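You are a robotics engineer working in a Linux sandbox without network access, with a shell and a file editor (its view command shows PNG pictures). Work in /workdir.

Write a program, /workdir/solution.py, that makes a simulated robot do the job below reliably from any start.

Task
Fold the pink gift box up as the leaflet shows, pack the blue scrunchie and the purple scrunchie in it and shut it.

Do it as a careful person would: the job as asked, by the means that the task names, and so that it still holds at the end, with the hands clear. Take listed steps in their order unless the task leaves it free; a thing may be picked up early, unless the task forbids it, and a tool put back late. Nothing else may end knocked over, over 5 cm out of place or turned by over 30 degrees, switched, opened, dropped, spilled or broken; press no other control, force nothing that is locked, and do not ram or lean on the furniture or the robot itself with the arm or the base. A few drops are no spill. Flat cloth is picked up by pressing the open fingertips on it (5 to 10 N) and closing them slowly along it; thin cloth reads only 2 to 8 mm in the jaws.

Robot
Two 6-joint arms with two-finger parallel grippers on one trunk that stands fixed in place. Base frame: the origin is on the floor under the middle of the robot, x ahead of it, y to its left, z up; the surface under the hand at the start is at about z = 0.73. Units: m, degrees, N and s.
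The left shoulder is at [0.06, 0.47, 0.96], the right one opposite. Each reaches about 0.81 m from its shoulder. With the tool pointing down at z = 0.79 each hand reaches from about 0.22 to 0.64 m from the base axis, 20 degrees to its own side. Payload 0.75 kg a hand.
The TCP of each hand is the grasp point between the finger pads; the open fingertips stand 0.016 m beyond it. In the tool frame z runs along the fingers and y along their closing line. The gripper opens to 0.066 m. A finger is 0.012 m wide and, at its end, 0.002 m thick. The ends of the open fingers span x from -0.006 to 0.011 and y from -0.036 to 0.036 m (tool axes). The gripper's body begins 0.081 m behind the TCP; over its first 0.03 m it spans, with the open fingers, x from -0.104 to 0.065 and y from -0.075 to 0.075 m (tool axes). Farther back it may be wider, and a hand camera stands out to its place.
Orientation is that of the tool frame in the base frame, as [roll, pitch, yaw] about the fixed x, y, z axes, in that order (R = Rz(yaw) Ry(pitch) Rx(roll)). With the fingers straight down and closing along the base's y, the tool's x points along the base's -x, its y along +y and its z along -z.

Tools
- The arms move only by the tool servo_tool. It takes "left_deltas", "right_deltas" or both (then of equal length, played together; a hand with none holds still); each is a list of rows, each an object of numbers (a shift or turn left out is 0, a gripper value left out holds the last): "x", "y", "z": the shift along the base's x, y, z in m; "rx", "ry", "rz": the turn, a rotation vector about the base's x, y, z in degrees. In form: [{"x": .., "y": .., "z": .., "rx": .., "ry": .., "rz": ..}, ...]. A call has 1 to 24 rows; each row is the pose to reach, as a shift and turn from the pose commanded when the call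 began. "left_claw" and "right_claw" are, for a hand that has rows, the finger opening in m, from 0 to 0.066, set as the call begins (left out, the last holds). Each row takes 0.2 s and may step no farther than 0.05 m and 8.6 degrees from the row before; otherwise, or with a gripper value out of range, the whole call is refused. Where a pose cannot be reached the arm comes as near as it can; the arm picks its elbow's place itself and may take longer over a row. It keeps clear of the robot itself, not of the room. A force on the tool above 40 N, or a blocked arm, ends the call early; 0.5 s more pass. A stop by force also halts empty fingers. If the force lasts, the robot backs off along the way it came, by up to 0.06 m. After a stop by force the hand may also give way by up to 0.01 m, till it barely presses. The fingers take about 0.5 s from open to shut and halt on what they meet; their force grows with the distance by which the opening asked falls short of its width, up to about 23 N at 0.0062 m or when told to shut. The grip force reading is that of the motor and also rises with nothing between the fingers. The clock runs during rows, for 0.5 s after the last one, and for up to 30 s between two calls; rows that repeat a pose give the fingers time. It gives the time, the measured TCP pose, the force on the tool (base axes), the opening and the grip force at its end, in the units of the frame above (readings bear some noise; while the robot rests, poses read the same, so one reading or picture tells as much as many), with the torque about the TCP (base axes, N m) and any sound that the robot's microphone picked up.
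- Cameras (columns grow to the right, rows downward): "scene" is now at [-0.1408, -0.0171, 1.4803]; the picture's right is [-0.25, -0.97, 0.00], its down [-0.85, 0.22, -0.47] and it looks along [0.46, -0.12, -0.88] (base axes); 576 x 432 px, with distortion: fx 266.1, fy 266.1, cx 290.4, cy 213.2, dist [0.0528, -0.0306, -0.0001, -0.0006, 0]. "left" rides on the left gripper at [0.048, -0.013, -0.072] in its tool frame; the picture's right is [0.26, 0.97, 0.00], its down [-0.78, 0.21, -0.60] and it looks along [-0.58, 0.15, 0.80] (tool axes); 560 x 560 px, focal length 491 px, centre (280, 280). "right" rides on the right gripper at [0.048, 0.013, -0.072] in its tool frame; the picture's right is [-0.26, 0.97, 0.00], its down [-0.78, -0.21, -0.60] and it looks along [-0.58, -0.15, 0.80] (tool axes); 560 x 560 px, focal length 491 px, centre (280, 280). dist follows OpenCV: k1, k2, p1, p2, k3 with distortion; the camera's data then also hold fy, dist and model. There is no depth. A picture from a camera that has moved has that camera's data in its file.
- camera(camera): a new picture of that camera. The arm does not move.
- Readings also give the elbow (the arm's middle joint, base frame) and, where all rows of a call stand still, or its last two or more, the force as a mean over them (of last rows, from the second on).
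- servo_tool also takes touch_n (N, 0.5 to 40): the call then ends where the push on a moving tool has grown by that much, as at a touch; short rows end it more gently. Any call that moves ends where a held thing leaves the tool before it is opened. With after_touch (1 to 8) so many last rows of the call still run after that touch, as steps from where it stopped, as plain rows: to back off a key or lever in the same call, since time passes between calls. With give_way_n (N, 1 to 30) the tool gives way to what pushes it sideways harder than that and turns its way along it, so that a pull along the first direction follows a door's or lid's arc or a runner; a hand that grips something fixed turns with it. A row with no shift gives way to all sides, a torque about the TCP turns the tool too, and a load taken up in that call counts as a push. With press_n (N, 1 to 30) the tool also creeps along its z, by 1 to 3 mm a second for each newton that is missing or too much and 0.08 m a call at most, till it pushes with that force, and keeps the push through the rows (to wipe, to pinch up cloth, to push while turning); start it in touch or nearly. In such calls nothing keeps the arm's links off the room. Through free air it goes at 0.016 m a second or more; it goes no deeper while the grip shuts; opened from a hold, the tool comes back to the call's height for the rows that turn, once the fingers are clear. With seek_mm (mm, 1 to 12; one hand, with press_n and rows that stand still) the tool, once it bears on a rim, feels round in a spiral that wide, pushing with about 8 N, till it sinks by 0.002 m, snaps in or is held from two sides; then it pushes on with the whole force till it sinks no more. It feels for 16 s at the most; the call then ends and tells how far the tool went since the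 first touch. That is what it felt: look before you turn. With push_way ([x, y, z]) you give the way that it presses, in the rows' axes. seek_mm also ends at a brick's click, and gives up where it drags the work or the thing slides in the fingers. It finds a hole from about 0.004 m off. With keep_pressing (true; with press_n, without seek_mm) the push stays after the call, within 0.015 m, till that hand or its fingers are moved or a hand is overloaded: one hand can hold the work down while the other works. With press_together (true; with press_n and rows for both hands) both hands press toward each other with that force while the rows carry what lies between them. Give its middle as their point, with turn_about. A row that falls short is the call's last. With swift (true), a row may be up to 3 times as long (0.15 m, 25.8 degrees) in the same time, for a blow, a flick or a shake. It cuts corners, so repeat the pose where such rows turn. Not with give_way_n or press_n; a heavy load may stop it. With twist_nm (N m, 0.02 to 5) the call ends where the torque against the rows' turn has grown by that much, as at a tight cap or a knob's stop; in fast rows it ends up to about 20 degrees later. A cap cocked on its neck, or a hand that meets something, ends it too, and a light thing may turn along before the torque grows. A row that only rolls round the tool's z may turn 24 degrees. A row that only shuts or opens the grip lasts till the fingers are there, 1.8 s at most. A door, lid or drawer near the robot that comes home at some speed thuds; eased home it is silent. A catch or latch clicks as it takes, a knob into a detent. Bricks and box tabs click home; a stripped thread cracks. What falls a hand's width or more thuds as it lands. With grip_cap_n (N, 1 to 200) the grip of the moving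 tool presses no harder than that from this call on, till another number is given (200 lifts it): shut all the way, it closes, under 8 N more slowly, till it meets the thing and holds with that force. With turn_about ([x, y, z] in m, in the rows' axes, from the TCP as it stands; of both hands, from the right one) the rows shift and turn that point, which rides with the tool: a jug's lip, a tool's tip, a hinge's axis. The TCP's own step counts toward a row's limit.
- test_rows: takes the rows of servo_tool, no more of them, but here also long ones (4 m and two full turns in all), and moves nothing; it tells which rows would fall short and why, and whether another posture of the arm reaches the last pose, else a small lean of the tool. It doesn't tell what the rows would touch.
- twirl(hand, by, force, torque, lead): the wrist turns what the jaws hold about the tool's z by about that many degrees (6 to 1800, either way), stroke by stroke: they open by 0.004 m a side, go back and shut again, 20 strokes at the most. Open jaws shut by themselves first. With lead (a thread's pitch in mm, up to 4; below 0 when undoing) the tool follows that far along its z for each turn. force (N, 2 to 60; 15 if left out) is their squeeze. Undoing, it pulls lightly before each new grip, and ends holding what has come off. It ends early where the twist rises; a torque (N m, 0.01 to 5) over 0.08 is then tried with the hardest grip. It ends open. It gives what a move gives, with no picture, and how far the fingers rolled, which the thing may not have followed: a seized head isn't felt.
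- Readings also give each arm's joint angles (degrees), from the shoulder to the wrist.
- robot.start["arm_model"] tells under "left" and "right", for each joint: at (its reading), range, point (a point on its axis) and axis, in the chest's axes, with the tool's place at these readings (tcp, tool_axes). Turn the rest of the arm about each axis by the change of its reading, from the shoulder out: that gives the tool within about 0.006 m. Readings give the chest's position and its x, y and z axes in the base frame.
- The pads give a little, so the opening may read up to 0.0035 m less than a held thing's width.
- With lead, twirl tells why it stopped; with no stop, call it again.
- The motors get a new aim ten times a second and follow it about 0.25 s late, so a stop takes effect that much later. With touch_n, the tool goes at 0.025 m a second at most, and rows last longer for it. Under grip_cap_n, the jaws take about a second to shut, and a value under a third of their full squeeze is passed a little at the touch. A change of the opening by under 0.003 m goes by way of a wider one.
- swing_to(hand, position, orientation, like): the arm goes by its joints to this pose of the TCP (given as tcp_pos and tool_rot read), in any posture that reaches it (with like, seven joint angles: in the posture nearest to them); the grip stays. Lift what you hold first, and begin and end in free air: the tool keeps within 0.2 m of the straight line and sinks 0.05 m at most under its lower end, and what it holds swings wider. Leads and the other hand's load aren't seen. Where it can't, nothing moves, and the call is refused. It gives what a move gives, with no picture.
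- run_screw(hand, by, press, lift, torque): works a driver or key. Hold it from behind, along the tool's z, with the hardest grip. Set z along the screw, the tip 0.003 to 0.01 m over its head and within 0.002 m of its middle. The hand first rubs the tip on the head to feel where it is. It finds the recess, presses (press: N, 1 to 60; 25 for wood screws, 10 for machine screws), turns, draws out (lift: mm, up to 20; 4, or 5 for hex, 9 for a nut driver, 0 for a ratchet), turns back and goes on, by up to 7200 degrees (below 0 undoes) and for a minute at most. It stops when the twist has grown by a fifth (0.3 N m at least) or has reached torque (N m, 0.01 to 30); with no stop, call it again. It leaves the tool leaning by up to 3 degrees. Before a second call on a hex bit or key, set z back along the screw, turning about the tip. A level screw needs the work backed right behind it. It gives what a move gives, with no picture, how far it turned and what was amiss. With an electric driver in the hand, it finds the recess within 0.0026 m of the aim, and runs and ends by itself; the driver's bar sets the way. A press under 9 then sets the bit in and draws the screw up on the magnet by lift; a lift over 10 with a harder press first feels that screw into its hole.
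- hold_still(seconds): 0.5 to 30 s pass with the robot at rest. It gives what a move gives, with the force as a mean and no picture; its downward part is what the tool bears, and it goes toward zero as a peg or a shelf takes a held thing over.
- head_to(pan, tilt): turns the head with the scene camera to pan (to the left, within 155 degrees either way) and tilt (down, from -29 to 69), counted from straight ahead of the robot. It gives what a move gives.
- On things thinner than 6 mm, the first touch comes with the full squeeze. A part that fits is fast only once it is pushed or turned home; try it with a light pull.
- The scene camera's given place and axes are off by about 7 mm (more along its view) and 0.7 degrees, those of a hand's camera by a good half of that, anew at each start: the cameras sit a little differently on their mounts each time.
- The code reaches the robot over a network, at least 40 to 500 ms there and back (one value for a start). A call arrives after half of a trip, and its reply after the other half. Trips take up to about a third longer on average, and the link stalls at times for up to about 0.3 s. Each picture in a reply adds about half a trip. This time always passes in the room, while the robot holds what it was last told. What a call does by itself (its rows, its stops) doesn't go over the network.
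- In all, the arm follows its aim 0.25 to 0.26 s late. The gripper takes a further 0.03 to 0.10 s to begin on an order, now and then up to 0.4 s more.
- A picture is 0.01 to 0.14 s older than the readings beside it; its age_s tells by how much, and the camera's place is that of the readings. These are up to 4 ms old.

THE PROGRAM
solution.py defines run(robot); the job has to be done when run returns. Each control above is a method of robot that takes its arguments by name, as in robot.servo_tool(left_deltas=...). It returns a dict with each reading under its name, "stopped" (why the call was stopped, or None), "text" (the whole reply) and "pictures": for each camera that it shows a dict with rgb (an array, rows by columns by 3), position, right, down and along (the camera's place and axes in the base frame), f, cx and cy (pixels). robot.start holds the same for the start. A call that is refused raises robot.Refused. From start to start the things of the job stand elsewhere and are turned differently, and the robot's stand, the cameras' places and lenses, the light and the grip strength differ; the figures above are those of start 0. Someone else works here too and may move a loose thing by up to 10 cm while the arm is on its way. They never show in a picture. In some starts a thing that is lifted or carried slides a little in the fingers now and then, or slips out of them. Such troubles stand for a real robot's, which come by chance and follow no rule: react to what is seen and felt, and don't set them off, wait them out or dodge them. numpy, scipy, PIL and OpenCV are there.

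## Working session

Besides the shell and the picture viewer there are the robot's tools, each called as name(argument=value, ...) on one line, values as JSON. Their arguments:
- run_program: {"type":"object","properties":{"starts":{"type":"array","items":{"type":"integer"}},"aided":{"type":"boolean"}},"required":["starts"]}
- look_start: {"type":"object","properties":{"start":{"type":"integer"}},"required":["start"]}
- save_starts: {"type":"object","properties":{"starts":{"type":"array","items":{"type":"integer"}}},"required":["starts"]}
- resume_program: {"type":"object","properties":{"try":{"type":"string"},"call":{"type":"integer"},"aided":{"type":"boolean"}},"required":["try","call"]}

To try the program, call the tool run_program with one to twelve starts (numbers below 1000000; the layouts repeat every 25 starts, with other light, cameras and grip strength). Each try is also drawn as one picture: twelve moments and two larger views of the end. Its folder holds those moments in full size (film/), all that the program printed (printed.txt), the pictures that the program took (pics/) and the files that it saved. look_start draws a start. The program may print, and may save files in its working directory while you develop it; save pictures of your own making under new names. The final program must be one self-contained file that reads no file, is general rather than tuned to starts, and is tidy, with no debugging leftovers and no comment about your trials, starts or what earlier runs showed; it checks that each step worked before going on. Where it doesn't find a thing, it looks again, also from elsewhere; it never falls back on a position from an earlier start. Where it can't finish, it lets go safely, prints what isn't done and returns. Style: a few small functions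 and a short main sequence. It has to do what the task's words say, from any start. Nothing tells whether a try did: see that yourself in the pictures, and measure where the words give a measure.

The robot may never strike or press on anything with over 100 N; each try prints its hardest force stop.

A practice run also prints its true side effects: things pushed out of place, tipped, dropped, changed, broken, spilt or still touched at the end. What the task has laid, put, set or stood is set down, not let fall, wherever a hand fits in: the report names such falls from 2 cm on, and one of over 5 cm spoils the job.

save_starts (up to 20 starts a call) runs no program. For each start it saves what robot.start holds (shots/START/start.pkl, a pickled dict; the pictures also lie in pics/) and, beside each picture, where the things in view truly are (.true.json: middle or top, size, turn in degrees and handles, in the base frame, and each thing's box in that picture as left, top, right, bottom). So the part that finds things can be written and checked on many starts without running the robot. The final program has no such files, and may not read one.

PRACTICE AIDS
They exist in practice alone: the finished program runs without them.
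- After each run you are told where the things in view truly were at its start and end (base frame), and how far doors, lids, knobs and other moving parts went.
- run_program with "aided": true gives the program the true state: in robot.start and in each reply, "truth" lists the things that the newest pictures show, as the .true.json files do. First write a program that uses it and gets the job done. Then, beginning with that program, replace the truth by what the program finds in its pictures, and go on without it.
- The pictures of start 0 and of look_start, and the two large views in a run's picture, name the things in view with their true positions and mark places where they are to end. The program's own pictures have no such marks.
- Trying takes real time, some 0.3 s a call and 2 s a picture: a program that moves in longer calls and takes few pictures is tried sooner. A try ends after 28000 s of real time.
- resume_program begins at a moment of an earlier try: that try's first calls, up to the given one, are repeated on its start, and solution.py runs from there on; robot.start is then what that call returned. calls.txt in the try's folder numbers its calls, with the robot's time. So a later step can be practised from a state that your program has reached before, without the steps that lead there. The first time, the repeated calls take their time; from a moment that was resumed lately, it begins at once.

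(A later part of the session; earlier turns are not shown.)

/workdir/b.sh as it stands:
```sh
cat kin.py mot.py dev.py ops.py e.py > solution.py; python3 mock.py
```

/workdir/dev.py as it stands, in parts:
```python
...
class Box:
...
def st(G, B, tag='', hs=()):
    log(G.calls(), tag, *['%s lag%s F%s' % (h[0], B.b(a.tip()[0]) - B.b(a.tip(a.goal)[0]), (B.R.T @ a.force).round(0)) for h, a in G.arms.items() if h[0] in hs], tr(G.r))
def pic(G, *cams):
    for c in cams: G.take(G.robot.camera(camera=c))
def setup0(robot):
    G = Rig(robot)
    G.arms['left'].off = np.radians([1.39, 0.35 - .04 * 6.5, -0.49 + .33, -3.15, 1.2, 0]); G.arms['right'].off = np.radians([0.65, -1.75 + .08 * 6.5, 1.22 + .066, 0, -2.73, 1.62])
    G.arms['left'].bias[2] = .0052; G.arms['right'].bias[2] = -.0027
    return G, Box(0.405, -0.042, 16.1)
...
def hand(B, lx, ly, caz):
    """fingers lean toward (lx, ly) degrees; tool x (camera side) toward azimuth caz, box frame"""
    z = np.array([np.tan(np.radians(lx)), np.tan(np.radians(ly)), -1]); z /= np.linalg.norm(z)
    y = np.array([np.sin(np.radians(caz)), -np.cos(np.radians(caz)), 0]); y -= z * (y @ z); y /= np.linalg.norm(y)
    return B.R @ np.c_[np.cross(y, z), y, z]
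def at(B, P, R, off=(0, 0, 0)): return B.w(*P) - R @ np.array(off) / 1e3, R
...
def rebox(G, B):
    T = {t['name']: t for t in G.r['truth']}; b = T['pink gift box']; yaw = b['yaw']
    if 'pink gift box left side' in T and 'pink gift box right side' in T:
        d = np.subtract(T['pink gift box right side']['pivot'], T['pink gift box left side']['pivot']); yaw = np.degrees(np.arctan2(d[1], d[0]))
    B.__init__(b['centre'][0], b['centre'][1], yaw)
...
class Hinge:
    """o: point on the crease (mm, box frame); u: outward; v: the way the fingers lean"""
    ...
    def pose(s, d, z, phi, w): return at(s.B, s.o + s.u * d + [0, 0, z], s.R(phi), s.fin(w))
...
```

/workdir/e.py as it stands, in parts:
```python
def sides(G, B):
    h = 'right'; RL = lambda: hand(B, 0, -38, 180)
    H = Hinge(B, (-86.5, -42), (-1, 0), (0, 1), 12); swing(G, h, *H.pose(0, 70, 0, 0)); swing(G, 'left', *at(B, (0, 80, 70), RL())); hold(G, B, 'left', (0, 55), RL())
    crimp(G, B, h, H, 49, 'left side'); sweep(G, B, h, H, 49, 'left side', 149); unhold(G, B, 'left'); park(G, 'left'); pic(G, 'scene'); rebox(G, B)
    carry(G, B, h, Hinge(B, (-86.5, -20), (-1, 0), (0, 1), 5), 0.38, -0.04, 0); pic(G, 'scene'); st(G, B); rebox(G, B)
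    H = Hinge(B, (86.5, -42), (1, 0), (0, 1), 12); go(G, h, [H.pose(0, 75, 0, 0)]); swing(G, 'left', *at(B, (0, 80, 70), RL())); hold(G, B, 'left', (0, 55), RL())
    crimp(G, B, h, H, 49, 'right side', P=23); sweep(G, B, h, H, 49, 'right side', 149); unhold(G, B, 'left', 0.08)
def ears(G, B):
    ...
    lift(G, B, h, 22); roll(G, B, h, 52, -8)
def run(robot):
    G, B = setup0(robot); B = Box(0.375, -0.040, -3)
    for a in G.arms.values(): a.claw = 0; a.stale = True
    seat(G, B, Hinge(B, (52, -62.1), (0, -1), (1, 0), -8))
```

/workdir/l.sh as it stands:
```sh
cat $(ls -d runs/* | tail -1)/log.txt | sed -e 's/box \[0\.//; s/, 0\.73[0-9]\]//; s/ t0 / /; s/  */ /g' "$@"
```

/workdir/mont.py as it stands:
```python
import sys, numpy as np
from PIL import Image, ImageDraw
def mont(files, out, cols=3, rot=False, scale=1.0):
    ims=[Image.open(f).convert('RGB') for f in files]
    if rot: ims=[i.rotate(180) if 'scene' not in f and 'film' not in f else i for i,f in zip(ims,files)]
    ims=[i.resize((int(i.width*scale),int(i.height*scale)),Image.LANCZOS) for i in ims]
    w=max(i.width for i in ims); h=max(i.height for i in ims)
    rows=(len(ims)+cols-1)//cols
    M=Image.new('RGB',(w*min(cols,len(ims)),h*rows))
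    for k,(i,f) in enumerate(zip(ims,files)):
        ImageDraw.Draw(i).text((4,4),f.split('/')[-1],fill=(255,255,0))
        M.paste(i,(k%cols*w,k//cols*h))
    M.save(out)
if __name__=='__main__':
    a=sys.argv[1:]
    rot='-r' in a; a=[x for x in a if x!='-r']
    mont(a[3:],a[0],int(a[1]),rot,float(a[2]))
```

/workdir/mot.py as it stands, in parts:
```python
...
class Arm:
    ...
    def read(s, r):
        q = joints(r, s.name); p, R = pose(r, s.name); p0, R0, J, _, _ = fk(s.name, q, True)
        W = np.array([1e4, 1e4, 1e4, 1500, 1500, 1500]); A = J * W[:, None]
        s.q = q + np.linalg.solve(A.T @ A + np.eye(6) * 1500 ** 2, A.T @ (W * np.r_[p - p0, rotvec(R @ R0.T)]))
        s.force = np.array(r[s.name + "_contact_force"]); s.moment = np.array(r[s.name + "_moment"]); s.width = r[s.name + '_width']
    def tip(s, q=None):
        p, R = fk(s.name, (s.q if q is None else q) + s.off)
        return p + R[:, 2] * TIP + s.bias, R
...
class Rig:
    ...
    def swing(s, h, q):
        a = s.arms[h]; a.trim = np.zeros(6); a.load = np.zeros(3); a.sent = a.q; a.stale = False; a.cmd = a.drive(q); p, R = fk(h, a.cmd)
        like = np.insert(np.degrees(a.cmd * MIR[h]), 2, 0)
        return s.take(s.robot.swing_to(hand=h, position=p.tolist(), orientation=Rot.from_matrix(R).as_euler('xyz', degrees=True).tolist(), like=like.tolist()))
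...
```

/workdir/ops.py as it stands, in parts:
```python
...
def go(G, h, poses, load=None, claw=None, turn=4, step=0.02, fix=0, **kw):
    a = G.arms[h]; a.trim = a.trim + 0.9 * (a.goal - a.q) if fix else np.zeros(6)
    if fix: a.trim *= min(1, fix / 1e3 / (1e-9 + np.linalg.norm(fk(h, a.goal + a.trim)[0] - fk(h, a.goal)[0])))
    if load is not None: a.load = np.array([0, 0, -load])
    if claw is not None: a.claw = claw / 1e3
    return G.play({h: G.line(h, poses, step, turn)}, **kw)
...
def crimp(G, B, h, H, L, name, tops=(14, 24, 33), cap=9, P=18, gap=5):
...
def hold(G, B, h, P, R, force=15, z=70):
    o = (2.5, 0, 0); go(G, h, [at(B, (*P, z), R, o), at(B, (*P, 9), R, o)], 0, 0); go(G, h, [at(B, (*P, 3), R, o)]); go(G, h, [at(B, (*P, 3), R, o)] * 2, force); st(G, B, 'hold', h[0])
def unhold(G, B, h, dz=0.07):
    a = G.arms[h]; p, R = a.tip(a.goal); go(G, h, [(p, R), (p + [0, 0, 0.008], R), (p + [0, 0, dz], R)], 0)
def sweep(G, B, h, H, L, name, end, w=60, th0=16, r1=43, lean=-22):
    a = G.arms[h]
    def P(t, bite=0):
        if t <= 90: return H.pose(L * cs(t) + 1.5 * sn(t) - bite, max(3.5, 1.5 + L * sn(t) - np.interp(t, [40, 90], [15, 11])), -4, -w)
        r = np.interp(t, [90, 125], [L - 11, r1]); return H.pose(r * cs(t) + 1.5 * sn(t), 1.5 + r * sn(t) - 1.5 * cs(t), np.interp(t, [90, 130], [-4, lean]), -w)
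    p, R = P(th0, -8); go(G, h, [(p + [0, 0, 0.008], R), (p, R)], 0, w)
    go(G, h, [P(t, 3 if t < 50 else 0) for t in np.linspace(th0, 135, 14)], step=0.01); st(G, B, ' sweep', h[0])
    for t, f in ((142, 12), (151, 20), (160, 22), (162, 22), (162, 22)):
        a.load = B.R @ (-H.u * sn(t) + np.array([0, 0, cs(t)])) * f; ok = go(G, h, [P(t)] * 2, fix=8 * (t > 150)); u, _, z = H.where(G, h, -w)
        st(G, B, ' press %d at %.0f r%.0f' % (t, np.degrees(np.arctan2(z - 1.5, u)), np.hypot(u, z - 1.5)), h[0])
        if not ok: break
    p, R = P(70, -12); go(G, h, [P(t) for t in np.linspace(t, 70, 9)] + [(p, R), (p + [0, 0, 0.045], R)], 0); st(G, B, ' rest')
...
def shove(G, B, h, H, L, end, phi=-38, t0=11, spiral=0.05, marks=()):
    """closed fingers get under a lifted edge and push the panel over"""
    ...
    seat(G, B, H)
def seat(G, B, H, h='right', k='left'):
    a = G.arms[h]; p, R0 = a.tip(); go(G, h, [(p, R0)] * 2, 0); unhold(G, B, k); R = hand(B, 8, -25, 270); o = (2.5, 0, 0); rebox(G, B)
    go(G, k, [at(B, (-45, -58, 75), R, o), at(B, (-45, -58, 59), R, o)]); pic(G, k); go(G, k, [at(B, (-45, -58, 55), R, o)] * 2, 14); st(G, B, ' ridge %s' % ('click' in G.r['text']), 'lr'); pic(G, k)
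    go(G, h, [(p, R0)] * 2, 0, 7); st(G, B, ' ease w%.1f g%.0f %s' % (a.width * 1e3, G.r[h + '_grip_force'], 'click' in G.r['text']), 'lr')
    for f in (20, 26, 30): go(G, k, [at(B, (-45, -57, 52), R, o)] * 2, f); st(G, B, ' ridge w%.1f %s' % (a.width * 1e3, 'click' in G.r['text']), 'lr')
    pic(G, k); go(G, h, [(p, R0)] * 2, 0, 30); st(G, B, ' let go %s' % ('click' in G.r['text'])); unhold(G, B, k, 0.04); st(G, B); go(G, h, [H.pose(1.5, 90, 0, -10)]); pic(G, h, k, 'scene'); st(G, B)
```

resume_program(try="runs/035_start0", call=163, aided=true)

```text
start 0: the program ran to its end; ended at 279 s after 19 calls; force stops 0; side effects: order box front is still touched; order box inner is still touched; picture: runs/037_start0/film.png
truly, at the start (base frame, m): pink gift box middle [0.405, -0.042, 0.731], turned 16.0 degrees; blue scrunchie middle [0.563, 0.213, 0.739], turned -127.0 degrees; pink gift box inside top [0.404, -0.041, 0.733], turned 16.0 degrees; purple scrunchie middle [0.506, -0.358, 0.739], turned -65.0 degrees; pink gift box lid middle [0.357, 0.123, 0.731], turned to -0.0 degrees (shut 90.0, open 0.0); pink gift box lid flap middle [0.336, 0.199, 0.731], turned to 0.0 degrees (shut 90.0, open 0.0); pink gift box left lid wing middle [0.26, 0.098, 0.731], turned to 0.0 degrees (shut 90.0, open 0.0); pink gift box back wall middle [0.38, 0.043, 0.731], turned to -0.0 degrees (shut 90.0, open 0.0); pink gift box inner wall middle [0.445, -0.181, 0.731], turned to -0.0 degrees (shut 90.0, open 0.0); pink gift box right lid wing middle [0.453, 0.154, 0.731], turned to 0.0 degrees (shut 90.0, open 0.0); pink gift box wall top middle [0.437, -0.154, 0.731], turned to -0.0 degrees (shut 90.0, open 0.0); pink gift box left back ear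 middle [0.274, 0.012, 0.731], turned to 0.0 degrees (shut 90.0, open 0.0); pink gift box left front ear middle [0.323, -0.159, 0.731], turned to -0.0 degrees (shut 90.0, open 0.0); pink gift box front wall middle [0.429, -0.128, 0.731], turned to -0.0 degrees (shut 90.0, open 0.0); pink gift box right back ear middle [0.487, 0.073, 0.731], turned to 0.0 degrees (shut 90.0, open 0.0); pink gift box left side middle [0.298, -0.073, 0.731], turned to -0.0 degrees (shut 90.0, open 0.0)
truly, at the end (base frame, m): pink gift box middle [0.38, -0.05, 0.784], turned -2.0 degrees; purple scrunchie middle [0.506, -0.358, 0.739], turned -65.0 degrees; pink gift box inner wall middle [0.37, -0.092, 0.825], turned to 104.8 degrees (shut 90.0, open 0.0); pink gift box wall top middle [0.366, -0.105, 0.844], turned to 41.6 degrees (shut 90.0, open 0.0); pink gift box front wall middle [0.371, -0.11, 0.818], turned to 86.5 degrees (shut 90.0, open 0.0); pink gift box right side middle [0.46, -0.049, 0.824], turned to 90.1 degrees (shut 90.0, open 0.0); pink gift box left side middle [0.29, -0.043, 0.791], turned to 89.8 degrees (shut 90.0, open 0.0); pink gift box left back ear middle [0.32, 0.028, 0.785], turned to 64.9 degrees (shut 90.0, open 0.0); pink gift box right back ear middle [0.44, 0.022, 0.808], turned to 67.3 degrees (shut 90.0, open 0.0); pink gift box back wall middle [0.386, 0.038, 0.77], turned to 0.9 degrees (shut 90.0, open 0.0); pink gift box lid middle [0.391, 0.12, 0.76], turned to 0.9 degrees (shut 90.0, open 0.0); pink gift box left lid wing middle [0.293, 0.127, 0.74], turned to 0.1 degrees (shut 90.0, open 0.0); pink gift box lid flap middle [0.396, 0.198, 0.75], turned to 0.0 degrees (shut 90.0, open 0.0); leaflet middle [0.777, -0.047, 0.863], turned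 -99.0 degrees
truly, parts that move: pink gift box lid turns from 90 (shut) to 0 (open) degrees: -0 at the start, -0.1 to 0.9 on the way, 0.9 at the end; pink gift box lid flap turns from 90 (shut) to 0 (open) degrees: 0 at the start, 0 to 0 on the way, 0 at the end; pink gift box left lid wing turns from 90 (shut) to 0 (open) degrees: 0 at the start, 0 to 0.1 on the way, 0.1 at the end; pink gift box back wall turns from 90 (shut) to 0 (open) degrees: -0 at the start, -0.6 to 0.9 on the way, 0.9 at the end; pink gift box inner wall turns from 90 (shut) to 0 (open) degrees: -0 at the start, -0 to 127 on the way, 104.8 at the end; pink gift box right lid wing turns from 90 (shut) to 0 (open) degrees: 0 at the start, 0 to 0 on the way, 0 at the end; pink gift box wall top turns from 90 (shut) to 0 (open) degrees: -0 at the start, -0 to 59.3 on the way, 41.6 at the end; pink gift box left back ear turns from 90 (shut) to 0 (open) degrees: 0 at the start, 0 to 65.1 on the way, 64.9 at the end
```

```bash
cd /workdir; sh l.sh; D=$(ls -d runs/* | tail -1); python3 mont.py tmp/a.png 3 0.8 $(ls $D/pics/*.png | tail -6)
```

```text
7 ridge False l lag[ -7.9 11.5 -23.1] F[-2. 6. 1.] r lag[-0.4 -0.1 -0.6] F[ 3. 3. -1.] 375, -0.037 -4.0 t1 Ls=90 Rs=90 Lbe=65 F=90 T=59 I=120
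9 ease w8.9 g7 False l lag[ -8. 11.5 -23.5] F[-1. 4. 2.] r lag[-1.2 -1.2 -1.1] F[ 0. -0. 0.] 374, -0.038 -4.0 Ls=90 Rs=90 Lbe=65 F=90 T=59 I=120
10 ridge w8.9 False l lag[-10.3 14.8 -34.4] F[-1. 2. 3.] r lag[-1.1 -1.2 -1.2] F[1. 1. 2.] 374, -0.038 -4.0 Ls=90 Rs=90 Lbe=65 F=90 T=59 I=120
11 ridge w8.9 False l lag[-12.9 20.7 -45.6] F[ 3. -3. 4.] r lag[-1.3 -0.8 -1.2] F[-0. 1. 1.] 374, -0.038 -4.0 Ls=90 Rs=90 Lbe=65 F=90 T=59 I=120
12 ridge w8.9 False l lag[-12.9 23.3 -48.8] F[ 4. -4. 9.] r lag[-1.9 -0.1 -1. ] F[-0. 1. 0.] 373, -0.037 -3.0 Ls=90 Rs=90 Lbe=65 F=90 T=59 I=120
14 let go False 373, -0.037 -3.0 Ls=90 Rs=90 Lbe=65 F=89 T=47 I=114
15 373, -0.046 -4.0 Ls=90 Rs=90 Lbe=65 F=87 T=43 I=108
19 38, -0.05, 0.784] -2.0 t14 Ls=90 Rs=90 Lbe=65 Rbe=67 F=86 T=42 I=105
```

View /workdir/tmp/a.png

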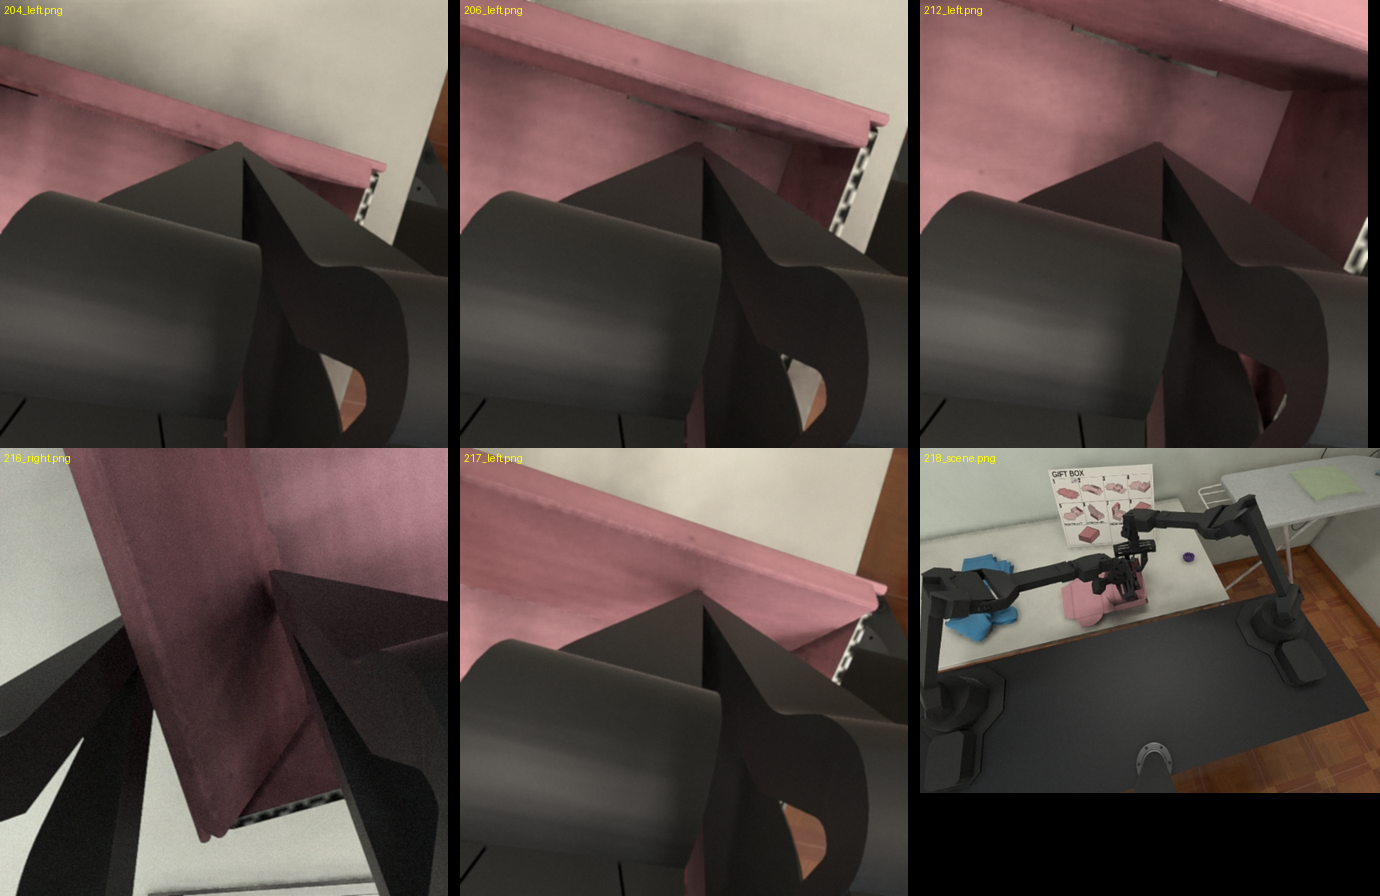

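```bash
cd /workdir; python3 - <<'EOF'
s=open('/workdir/ops.py').read()
i=s.index("def seat(")
s=s[:i]+'''def seat(G, B, H, h='right', k='left', Y=-64):
    a = G.arms[h]; p, R0 = a.tip(); go(G, h, [(p, R0)] * 2, 0); unhold(G, B, k); R = hand(B, 8, -25, 270); o = (2.5, 0, 0); rebox(G, B)
    go(G, k, [at(B, (-45, Y, 75), R, o), at(B, (-45, Y, 60), R, o)]); go(G, k, [at(B, (-45, Y, 52), R, o)] * 2); pic(G, k); go(G, k, [at(B, (-45, Y, 54), R, o)] * 2, 12); st(G, B, ' ridge %s' % ('click' in G.r['text']), 'lr')
    go(G, h, [(p, R0)] * 2, 0, 7); st(G, B, ' ease w%.1f g%.0f %s' % (a.width * 1e3, G.r[h + '_grip_force'], 'click' in G.r['text']), 'lr')
    for f in (18, 24, 28): go(G, k, [at(B, (-45, Y + 1, 52), R, o)] * 2, f); st(G, B, ' ridge w%.1f %s' % (a.width * 1e3, 'click' in G.r['text']), 'lr')
    pic(G, k); go(G, h, [(p, R0)] * 2, 0, 30); st(G, B, ' let go %s' % ('click' in G.r['text'])); unhold(G, B, k, 0.04); st(G, B); go(G, h, [H.pose(1.5, 90, 0, -10)]); pic(G, h, k, 'scene'); st(G, B)
'''
open('/workdir/ops.py','w').write(s)
EOF
sh b.sh
```

```text
MOCK run:334>seat:310 {'c': '4 mm R cube - L rail'}
mock ok 14 calls
```

resume_program(try="runs/035_start0", call=163, aided=true)

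```text
start 0: the program ran to its end; ended at 280 s after 19 calls; force stops 0; side effects: none; picture: runs/038_start0/film.png
truly, at the start (base frame, m): pink gift box middle [0.405, -0.042, 0.731], turned 16.0 degrees; blue scrunchie middle [0.563, 0.213, 0.739], turned -127.0 degrees; pink gift box inside top [0.404, -0.041, 0.733], turned 16.0 degrees; purple scrunchie middle [0.506, -0.358, 0.739], turned -65.0 degrees; pink gift box lid middle [0.357, 0.123, 0.731], turned to -0.0 degrees (shut 90.0, open 0.0); pink gift box lid flap middle [0.336, 0.199, 0.731], turned to 0.0 degrees (shut 90.0, open 0.0); pink gift box left lid wing middle [0.26, 0.098, 0.731], turned to 0.0 degrees (shut 90.0, open 0.0); pink gift box back wall middle [0.38, 0.043, 0.731], turned to -0.0 degrees (shut 90.0, open 0.0); pink gift box inner wall middle [0.445, -0.181, 0.731], turned to -0.0 degrees (shut 90.0, open 0.0); pink gift box right lid wing middle [0.453, 0.154, 0.731], turned to 0.0 degrees (shut 90.0, open 0.0); pink gift box wall top middle [0.437, -0.154, 0.731], turned to -0.0 degrees (shut 90.0, open 0.0); pink gift box left back ear middle [0.274, 0.012, 0.731], turned to 0.0 degrees (shut 90.0, open 0.0); pink gift box left front ear middle [0.323, -0.159, 0.731], turned to -0.0 degrees (shut 90.0, open 0.0); pink gift box front wall middle [0.429, -0.128, 0.731], turned to -0.0 degrees (shut 90.0, open 0.0); pink gift box right back ear middle [0.487, 0.073, 0.731], turned to 0.0 degrees (shut 90.0, open 0.0); pink gift box left side middle [0.298, -0.073, 0.731], turned to -0.0 degrees (shut 90.0, open 0.0)
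truly, at the end (base frame, m): pink gift box middle [0.376, -0.038, 0.731], turned -4.0 degrees; purple scrunchie middle [0.506, -0.358, 0.739], turned -65.0 degrees; pink gift box wall top middle [0.372, -0.099, 0.781], turned to 82.3 degrees (shut 90.0, open 0.0); pink gift box inner wall middle [0.372, -0.095, 0.757], turned to 96.8 degrees (shut 90.0, open 0.0); pink gift box front wall middle [0.371, -0.102, 0.756], turned to 89.5 degrees (shut 90.0, open 0.0); pink gift box left side middle [0.29, -0.032, 0.756], turned to 90.3 degrees (shut 90.0, open 0.0); pink gift box right side middle [0.462, -0.044, 0.756], turned to 90.3 degrees (shut 90.0, open 0.0); pink gift box left back ear middle [0.32, 0.038, 0.756], turned to 65.1 degrees (shut 90.0, open 0.0); pink gift box back wall middle [0.382, 0.05, 0.731], turned to 0.0 degrees (shut 90.0, open 0.0); pink gift box lid middle [0.389, 0.134, 0.731], turned to -0.0 degrees (shut 90.0, open 0.0); pink gift box left lid wing middle [0.289, 0.144, 0.732], turned to 0.1 degrees (shut 90.0, open 0.0); pink gift box right lid wing middle [0.489, 0.129, 0.732], turned to 0.0 degrees (shut 90.0, open 0.0); pink gift box lid flap middle [0.394, 0.212, 0.732], turned to 0.0 degrees (shut 90.0, open 0.0); leaflet middle [0.777, -0.047, 0.863], turned -99.0 degrees
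truly, parts that move: pink gift box lid turns from 90 (shut) to 0 (open) degrees: -0 at the start, -0.1 to -0 on the way, -0 at the end; pink gift box lid flap turns from 90 (shut) to 0 (open) degrees: 0 at the start, 0 to 0 on the way, 0 at the end; pink gift box left lid wing turns from 90 (shut) to 0 (open) degrees: 0 at the start, 0 to 0.1 on the way, 0.1 at the end; pink gift box back wall turns from 90 (shut) to 0 (open) degrees: -0 at the start, -0.5 to 0.1 on the way, 0 at the end; pink gift box inner wall turns from 90 (shut) to 0 (open) degrees: -0 at the start, -0 to 127 on the way, 96.8 at the end; pink gift box right lid wing turns from 90 (shut) to 0 (open) degrees: 0 at the start, 0 to 0 on the way, 0 at the end; pink gift box wall top turns from 90 (shut) to 0 (open) degrees: -0 at the start, -0 to 82.5 on the way, 82.3 at the end; pink gift box left back ear turns from 90 (shut) to 0 (open) degrees: 0 at the start, 0 to 65.1 on the way, 65.1 at the end
```

```bash
cd /workdir; sh l.sh; D=$(ls -d runs/* | tail -1); python3 mont.py tmp/a.png 3 0.7 $(ls $D/pics/*.png | tail -5)
```

```text
8 ridge False l lag[-0.2 0.2 0.6] F[ 1. 1. 13.] r lag[ 0.7 -0.9 -0.9] F[ 4. 3. -2.] 376, -0.038 -4.0 Ls=90 Rs=90 Lbe=65 F=90 T=60 I=120
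9 ease w8.8 g6 False l lag[-0.5 0.6 0.2] F[ 2. -1. 14.] r lag[ 0.5 -2. -1.1] F[-6. -6. -3.] 376, -0.038 -4.0 Ls=90 Rs=90 Lbe=65 F=90 T=60 I=119
10 ridge w8.8 False l lag[-0.7 -0.2 2. ] F[ 2. -2. 18.] r lag[ 0.5 -1.8 -1.3] F[ 3. 3. -0.] 376, -0.038 -4.0 Ls=90 Rs=90 Lbe=65 F=90 T=61 I=118
11 ridge w9.0 False l lag[-1.1 2.2 0.7] F[-3. 7. 23.] r lag[ 0.4 -1.7 -1.4] F[3. 3. 0.] 376, -0.038 -4.0 Ls=90 Rs=90 Lbe=65 F=90 T=67 I=113
12 ridge w9.1 False l lag[-1. 2.6 -0.3] F[ 5. -8. 26.] r lag[ 0.5 -1.5 -1.5] F[ 3. 3. -1.] 376, -0.038 -4.0 Ls=90 Rs=90 Lbe=65 F=90 T=76 I=104
14 let go True 376, -0.038 -4.0 Ls=90 Rs=90 Lfe=90 Lbe=65 F=90 T=82 I=98
15 376, -0.038 -4.0 Ls=90 Rs=90 Lfe=90 Lbe=65 F=90 T=82 I=97
19 376, -0.038 -4.0 Ls=90 Rs=90 Lbe=65 F=90 T=82 I=97
```

```bash
cd /workdir; tail -3 runs/038_start0/calls.txt; python3 - <<'EOF'
s=open('/workdir/ops.py').read()
s=s.replace("def sweep(G, B, h, H, L, name, end, w=60, th0=16, r1=43, lean=-22):","def sweep(G, B, h, H, L, name, end, w=60, th0=16, r1=43, lean=-22, press=((142, 12), (151, 20), (160, 22), (162, 22))):")
s=s.replace("for t, f in ((142, 12), (151, 20), (160, 22), (162, 22), (162, 22)):","for t, f in press:").replace("np.linspace(th0, 135, 14)","np.linspace(th0, end, 14)")
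s+='''
def wings(G, B):
    h, k = 'left', 'right'; RR = hand(B, 0, 40, 180)
    H = Hinge(B, (-82, 195), (-1, 0), (0, -1), 14); swing(G, h, *H.pose(0, 80, 0, 0)); swing(G, k, *at(B, (0, 120, 80), RR)); hold(G, B, k, (0, 138), RR)
    for sx in (-1, 1):
        H = Hinge(B, (sx * 82, 195), (sx, 0), (0, -1), 14); go(G, h, [H.pose(0, 80, 0, 0)])
        crimp(G, B, h, H, 40.6, ('left' if sx < 0 else 'right') + ' lid wing', P=18 if sx < 0 else 22); sweep(G, B, h, H, 40.6, '', 160, w=50, r1=32, press=((170, 4), (180, 8))); rebox(G, B)
    H = Hinge(B, (0, 231.1), (0, 1), (1, 0), 4); swing(G, h, *H.pose(20, 80, 0, 0))
    crimp(G, B, h, H, 39.3, 'lid flap'); go(G, h, [H.pose(0, 50, 0, 0), H.pose(50, 50, -38, 0)]); unhold(G, B, k, 0.015); hold(G, B, k, (0, 172), RR, z=18)
    shove(G, B, h, H, 39.3, 178, t0=14, spiral=0, marks=(100, 150)); unhold(G, B, k); pic(G, 'scene')
'''
open('/workdir/ops.py','w').write(s)
s=open('/workdir/e.py').read()
s=s.replace("49, 'left side', 149)","49, 'left side', 135)").replace("49, 'right side', 149)","49, 'right side', 135)")
s=s[:s.index('def run')]+'''def run(robot):
    G, B = setup0(robot); B = Box(0.376, -0.038, -4.1)
    for a in G.arms.values(): a.claw = 0; a.stale = True
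    wings(G, B)
'''
open('/workdir/e.py','w').write(s)
EOF
sh b.sh
```

```text
180 279.8 s camera
181 279.9 s camera
182 280.1 s camera
MOCK run:344>wings:317>crimp:228>level:223 {'left': 'joints [-53.  22. 126. -11.  14.  56.]'}
MOCK run:344>wings:317>crimp:228>level:224 {'left': 'joints [-53.  22. 125. -11.  14.  56.]'}
MOCK run:344>wings:317>crimp:231 {'left': 'joints [-51.  27. 123. -18.  17.  65.]'}
MOCK run:344>wings:317>crimp:232 {'left': 'joints [-51.  27. 123. -17.  16.  64.]'}
MOCK run:344>wings:317>sweep:252 {'left': 'joints [-51.  26. 122.  41.   7.  11.]'}
MOCK run:344>wings:317>sweep:254 {'left': 'joints [-50.  27. 123.  44.   6.   8.]'}
MOCK run:344>wings:317>sweep:257 {'left': 'joints [-49.  23. 120.  -0.  16.  51.]'}
MOCK run:344>wings:317>crimp:235 {'c': '1 mm R rail - L block'}
MOCK run:344>wings:317>crimp:238 {'c': '2 mm R rail - L block'}
MOCK run:344>wings:319>crimp:235 {'c': '5 mm R rail - L rail'}
MOCK run:344>wings:319>crimp:238 {'c': '2 mm R rail - L rail'}
MOCK run:344>wings:319>crimp:239 {'c': '4 mm R rail - L rail'}
mock ok 113 calls
```

```bash
cd /workdir; cat kin.py mot.py
```

```text
import numpy as np
from scipy.spatial.transform import Rotation as Rot
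SH = {'left': np.array([0.06, 0.47, 0.96]), 'right': np.array([0.06, -0.47, 0.96])}
L1, L2, L3, OFF = 0.30594, 0.300, 0.1997, np.arctan2(0.06, 0.3)
def Rx(a): c, s = np.cos(a), np.sin(a); return np.array([[1, 0, 0], [0, c, -s], [0, s, c]])
def Ry(a): c, s = np.cos(a), np.sin(a); return np.array([[c, 0, s], [0, 1, 0], [-s, 0, c]])
def Rz(a): c, s = np.cos(a), np.sin(a); return np.array([[c, -s, 0], [s, c, 0], [0, 0, 1]])
TOOL = Ry(np.pi / 2)
MIR = {'left': np.array([-1, 1, 1, -1, 1, -1]), 'right': np.ones(6)}
def joints(r, h):
    return np.radians(np.array(r[h + '_joint angles'])[[0, 1, 3, 4, 5, 6]]) * MIR[h]
def fk(h, q, full=False):
    R1 = Rz(q[0]); R2 = R1 @ Ry(q[1]); e = SH[h] + R2 @ np.array([0.06, 0, 0.3])
    R3 = R2 @ Ry(q[2] - np.pi / 2); w = e + R3[:, 0] * L2
    R4 = R3 @ Rx(q[3]); R5 = R4 @ Ry(q[4]); R6 = R5 @ Rx(q[5]); p = w + R5[:, 0] * L3
    if not full: return p, R6 @ TOOL
    ax = [R1[:, 2], R2[:, 1], R3[:, 1], R3[:, 0], R5[:, 1], R5[:, 0]]; pt = [SH[h], SH[h], e, w, w, w]
    J = np.array([np.r_[np.cross(a, p - o), a] for a, o in zip(ax, pt)]).T
    return p, R6 @ TOOL, J, e, w
def ik(h, p, R, near=None):
    R6 = R @ TOOL.T; w = p - R6[:, 0] * L3 - SH[h]
    q0 = np.arctan2(w[1], w[0]); rr = np.hypot(w[0], w[1]); d = np.linalg.norm(w)
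    if d > L1 + L2 - 1e-4: return None
    a = np.arccos((L1 ** 2 + d * d - L2 ** 2) / (2 * L1 * d)); b = np.arccos((L1 ** 2 + L2 ** 2 - d * d) / (2 * L1 * L2))
    q1 = np.arctan2(rr, w[2]) - a - OFF; q2 = np.pi - b + OFF
    M = (Rz(q0) @ Ry(q1 + q2 - np.pi / 2)).T @ R6
    q4 = np.arccos(np.clip(M[0, 0], -1, 1)); q3 = np.arctan2(M[1, 0], -M[2, 0]); q5 = np.arctan2(M[0, 1], M[0, 2])
    q = np.array([q0, q1, q2, q3, q4, q5])
    if near is not None:
        wrap = lambda x: (x + np.pi) % (2 * np.pi) - np.pi
        alt = np.array([q0, q1, q2, wrap(q3 + np.pi), -q4, wrap(q5 + np.pi)])
        if np.abs(alt - near).sum() < np.abs(q - near).sum(): q = alt
    return q
def pose(r, h):
    return np.array(r[h + '_tcp_pos']), Rot.from_euler('xyz', r[h + '_tool_rot'], degrees=True).as_matrix()
import re
def grav(h,q):
    p,R,J,e,w=fk(h,q,True); tau=np.zeros(6)
    ax=J[3:].T; pts=[SH[h],SH[h],e,w,w,w]
    for m,c,n in((0.8,(SH[h]+e)/2+(e-SH[h])*.15,2),(0.75,(e+w)/2,3),(0.9,w+(p-w)*.4,5)):
        for j in range(n): tau[j]+=np.cross(c-pts[j],[0,0,-9.81*m])@ax[j]
    return tau
TIP = 0.019
KP = np.array([180, 250, 400, 65, 105, 12.])
def rotvec(R): return Rot.from_matrix(R).as_rotvec()
def rotm(v): return Rot.from_rotvec(v).as_matrix()
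def aim(az, tilt, roll=0.0):
    return Rz(np.radians(az)) @ Ry(np.radians(90 - tilt)) @ Rx(np.radians(roll)) @ TOOL

class Arm:
    def __init__(s, name, r):
        s.name = name; s.off = np.zeros(6)
        s.load = np.zeros(3); s.trim = np.zeros(6); s.sent = None; s.stale = False; s.bias = np.zeros(3)
        s.read(r); s.cmd = s.q.copy(); s.goal = s.q.copy(); s.side = np.zeros(6); s.claw = 0.066
    def read(s, r):
        q = joints(r, s.name); p, R = pose(r, s.name); p0, R0, J, _, _ = fk(s.name, q, True)
        W = np.array([1e4, 1e4, 1e4, 1500, 1500, 1500]); A = J * W[:, None]
        s.q = q + np.linalg.solve(A.T @ A + np.eye(6) * 1500 ** 2, A.T @ (W * np.r_[p - p0, rotvec(R @ R0.T)]))
        s.force = np.array(r[s.name + "_contact_force"]); s.moment = np.array(r[s.name + "_moment"]); s.width = r[s.name + '_width']
    def tip(s, q=None):
        p, R = fk(s.name, (s.q if q is None else q) + s.off)
        return p + R[:, 2] * TIP + s.bias, R
    def solve(s, p, R, near):
        q = ik(s.name, p - s.bias - R[:, 2] * TIP, R)
        if q is None: raise RuntimeError('out of reach %s %s' % (s.name, p * 1e3))
        return q - s.off
    def drive(s, q):
        s.goal = q; g = grav(s.name, q); _, R, J, _, _ = fk(s.name, q, True)
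        tau = J.T @ np.r_[s.load, np.cross(R[:, 2] * TIP, s.load)]; q = q + s.trim + tau / KP
        if s.sent is not None: s.side = np.clip(s.side + (q - s.sent) / np.radians(0.1), -1, 1)
        s.sent = q
        sag = [0, -0.2 - 0.155 * g[1], -0.08 * g[2], -2.4 * g[3], -0.12, 0]
        band = [0.15, 0.43 + 0.09 * abs(g[1] - tau[1]), 0.42, 0.05, 0.18, 0.15]
        return q + np.radians(sag + band * s.side)

class Rig:
    def __init__(s, robot):
        s.robot = robot; s.r = robot.start; s.n = 0
        s.arms = {h: Arm(h, s.r) for h in SH}
    def calls(s): return s.n
    def take(s, r):
        s.r = r; s.n += 1
        if 'left_width' not in r: return r
        for a in s.arms.values(): a.read(r)
        if r['stopped'] or 'out of reach' in r['text']: log('STOP', r['stopped'], [l for l in r['text'].split('\n') if 'reach' in l])
        return r
    def swing(s, h, q):
        a = s.arms[h]; a.trim = np.zeros(6); a.load = np.zeros(3); a.sent = a.q; a.stale = False; a.cmd = a.drive(q); p, R = fk(h, a.cmd)
        like = np.insert(np.degrees(a.cmd * MIR[h]), 2, 0)
        return s.take(s.robot.swing_to(hand=h, position=p.tolist(), orientation=Rot.from_matrix(R).as_euler('xyz', degrees=True).tolist(), like=like.tolist()))
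    def recover(s, moving):
        """A stop resets both arms' commands: set them anew and let a holding hand press again."""
        for h in sorted(s.arms, key=lambda h: h in moving):
            a = s.arms[h]; goal, load = a.goal, a.load; s.swing(h, a.q)
            if h not in moving: a.load = load; s.play({h: [goal] * 2}, again=False)
    def play(s, paths, again=True, **kw):
        for h in paths:
            if s.arms[h].stale: s.swing(h, s.arms[h].q)
        arms = [s.arms[h] for h in paths]; cmds = [[a.cmd for a in arms]]; index = [0]
        for i in range(max(map(len, paths.values()))):
            new = [a.drive(p[min(i, len(p) - 1)]) for a, p in zip(arms, paths.values())]; old = cmds[-1]; n = 1
            for a, u, v in zip(arms, old, new):
                (p0, R0), (p1, R1) = fk(a.name, u), fk(a.name, v)
                n = max(n, int(np.linalg.norm(p1 - p0) / 0.04) + 1, int(np.linalg.norm(rotvec(R1 @ R0.T)) / np.radians(7.5)) + 1)
            cmds += [[u + (v - u) * t / n for u, v in zip(old, new)] for t in range(1, n + 1)]; index += [i] * n
        for k in range(1, len(cmds), 24):
            args = {}
            for i, a in enumerate(arms):
                p0, R0 = fk(a.name, a.cmd); rows = []
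                for c in cmds[k:k + 24]:
                    a.cmd = c[i]; p, R = fk(a.name, a.cmd)
                    rows.append(dict(zip(('x', 'y', 'z', 'rx', 'ry', 'rz'), np.r_[p - p0, np.degrees(rotvec(R @ R0.T))].tolist())))
                args[a.name + '_deltas'] = rows; args[a.name + '_claw'] = a.claw
            r = s.take(s.robot.servo_tool(**args, **kw)); why = r['stopped']
            if why or 'out of reach' in r['text']:
                loads = [a.load for a in arms]; s.recover(paths)
                if not (again and why and 'left the tool' in why): return False
                i = index[min(k + int(re.search(r'row (\d+)', why).group(1)) - 1, len(index) - 1)]
                for a, load in zip(arms, loads): a.load = load
                return s.play({h: p[min(i, len(p) - 1):] for h, p in paths.items()}, again=False, **kw)
        return True
    def line(s, h, poses, step=0.025, turn=5.0):
        a = s.arms[h]; p0, R0 = a.tip(a.goal); q = a.goal; out = []
        for p, R in poses:
            p = np.array(p, float); R = R0 if R is None else R; v = rotvec(R @ R0.T)
            n = int(max(1, np.ceil(np.linalg.norm(p - p0) / step), np.ceil(np.degrees(np.linalg.norm(v)) / turn)))
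            for t in np.arange(1, n + 1) / n:
                q = a.solve(p0 + (p - p0) * t, rotm(v * t) @ R0, q); out.append(q)
            p0, R0 = p, R
        return out
    def jline(s, h, q):
        a = s.arms[h]
        for n in range(1, 100):
            path = [a.goal + (q - a.goal) * t / n for t in range(n + 1)]; P = [fk(h, x) for x in path]
            if all(np.linalg.norm(u[0] - v[0]) < 0.028 and np.linalg.norm(rotvec(u[1] @ v[1].T)) < np.radians(5.5) for u, v in zip(P, P[1:])) and np.abs(q - a.goal).max() / n < np.radians(8): return path[1:]
    def move(s, h, *poses, step=0.025, claw=None, **kw):
        if claw is not None: s.arms[h].claw = claw
        return s.play({h: s.line(h, poses, step)}, **kw)
```

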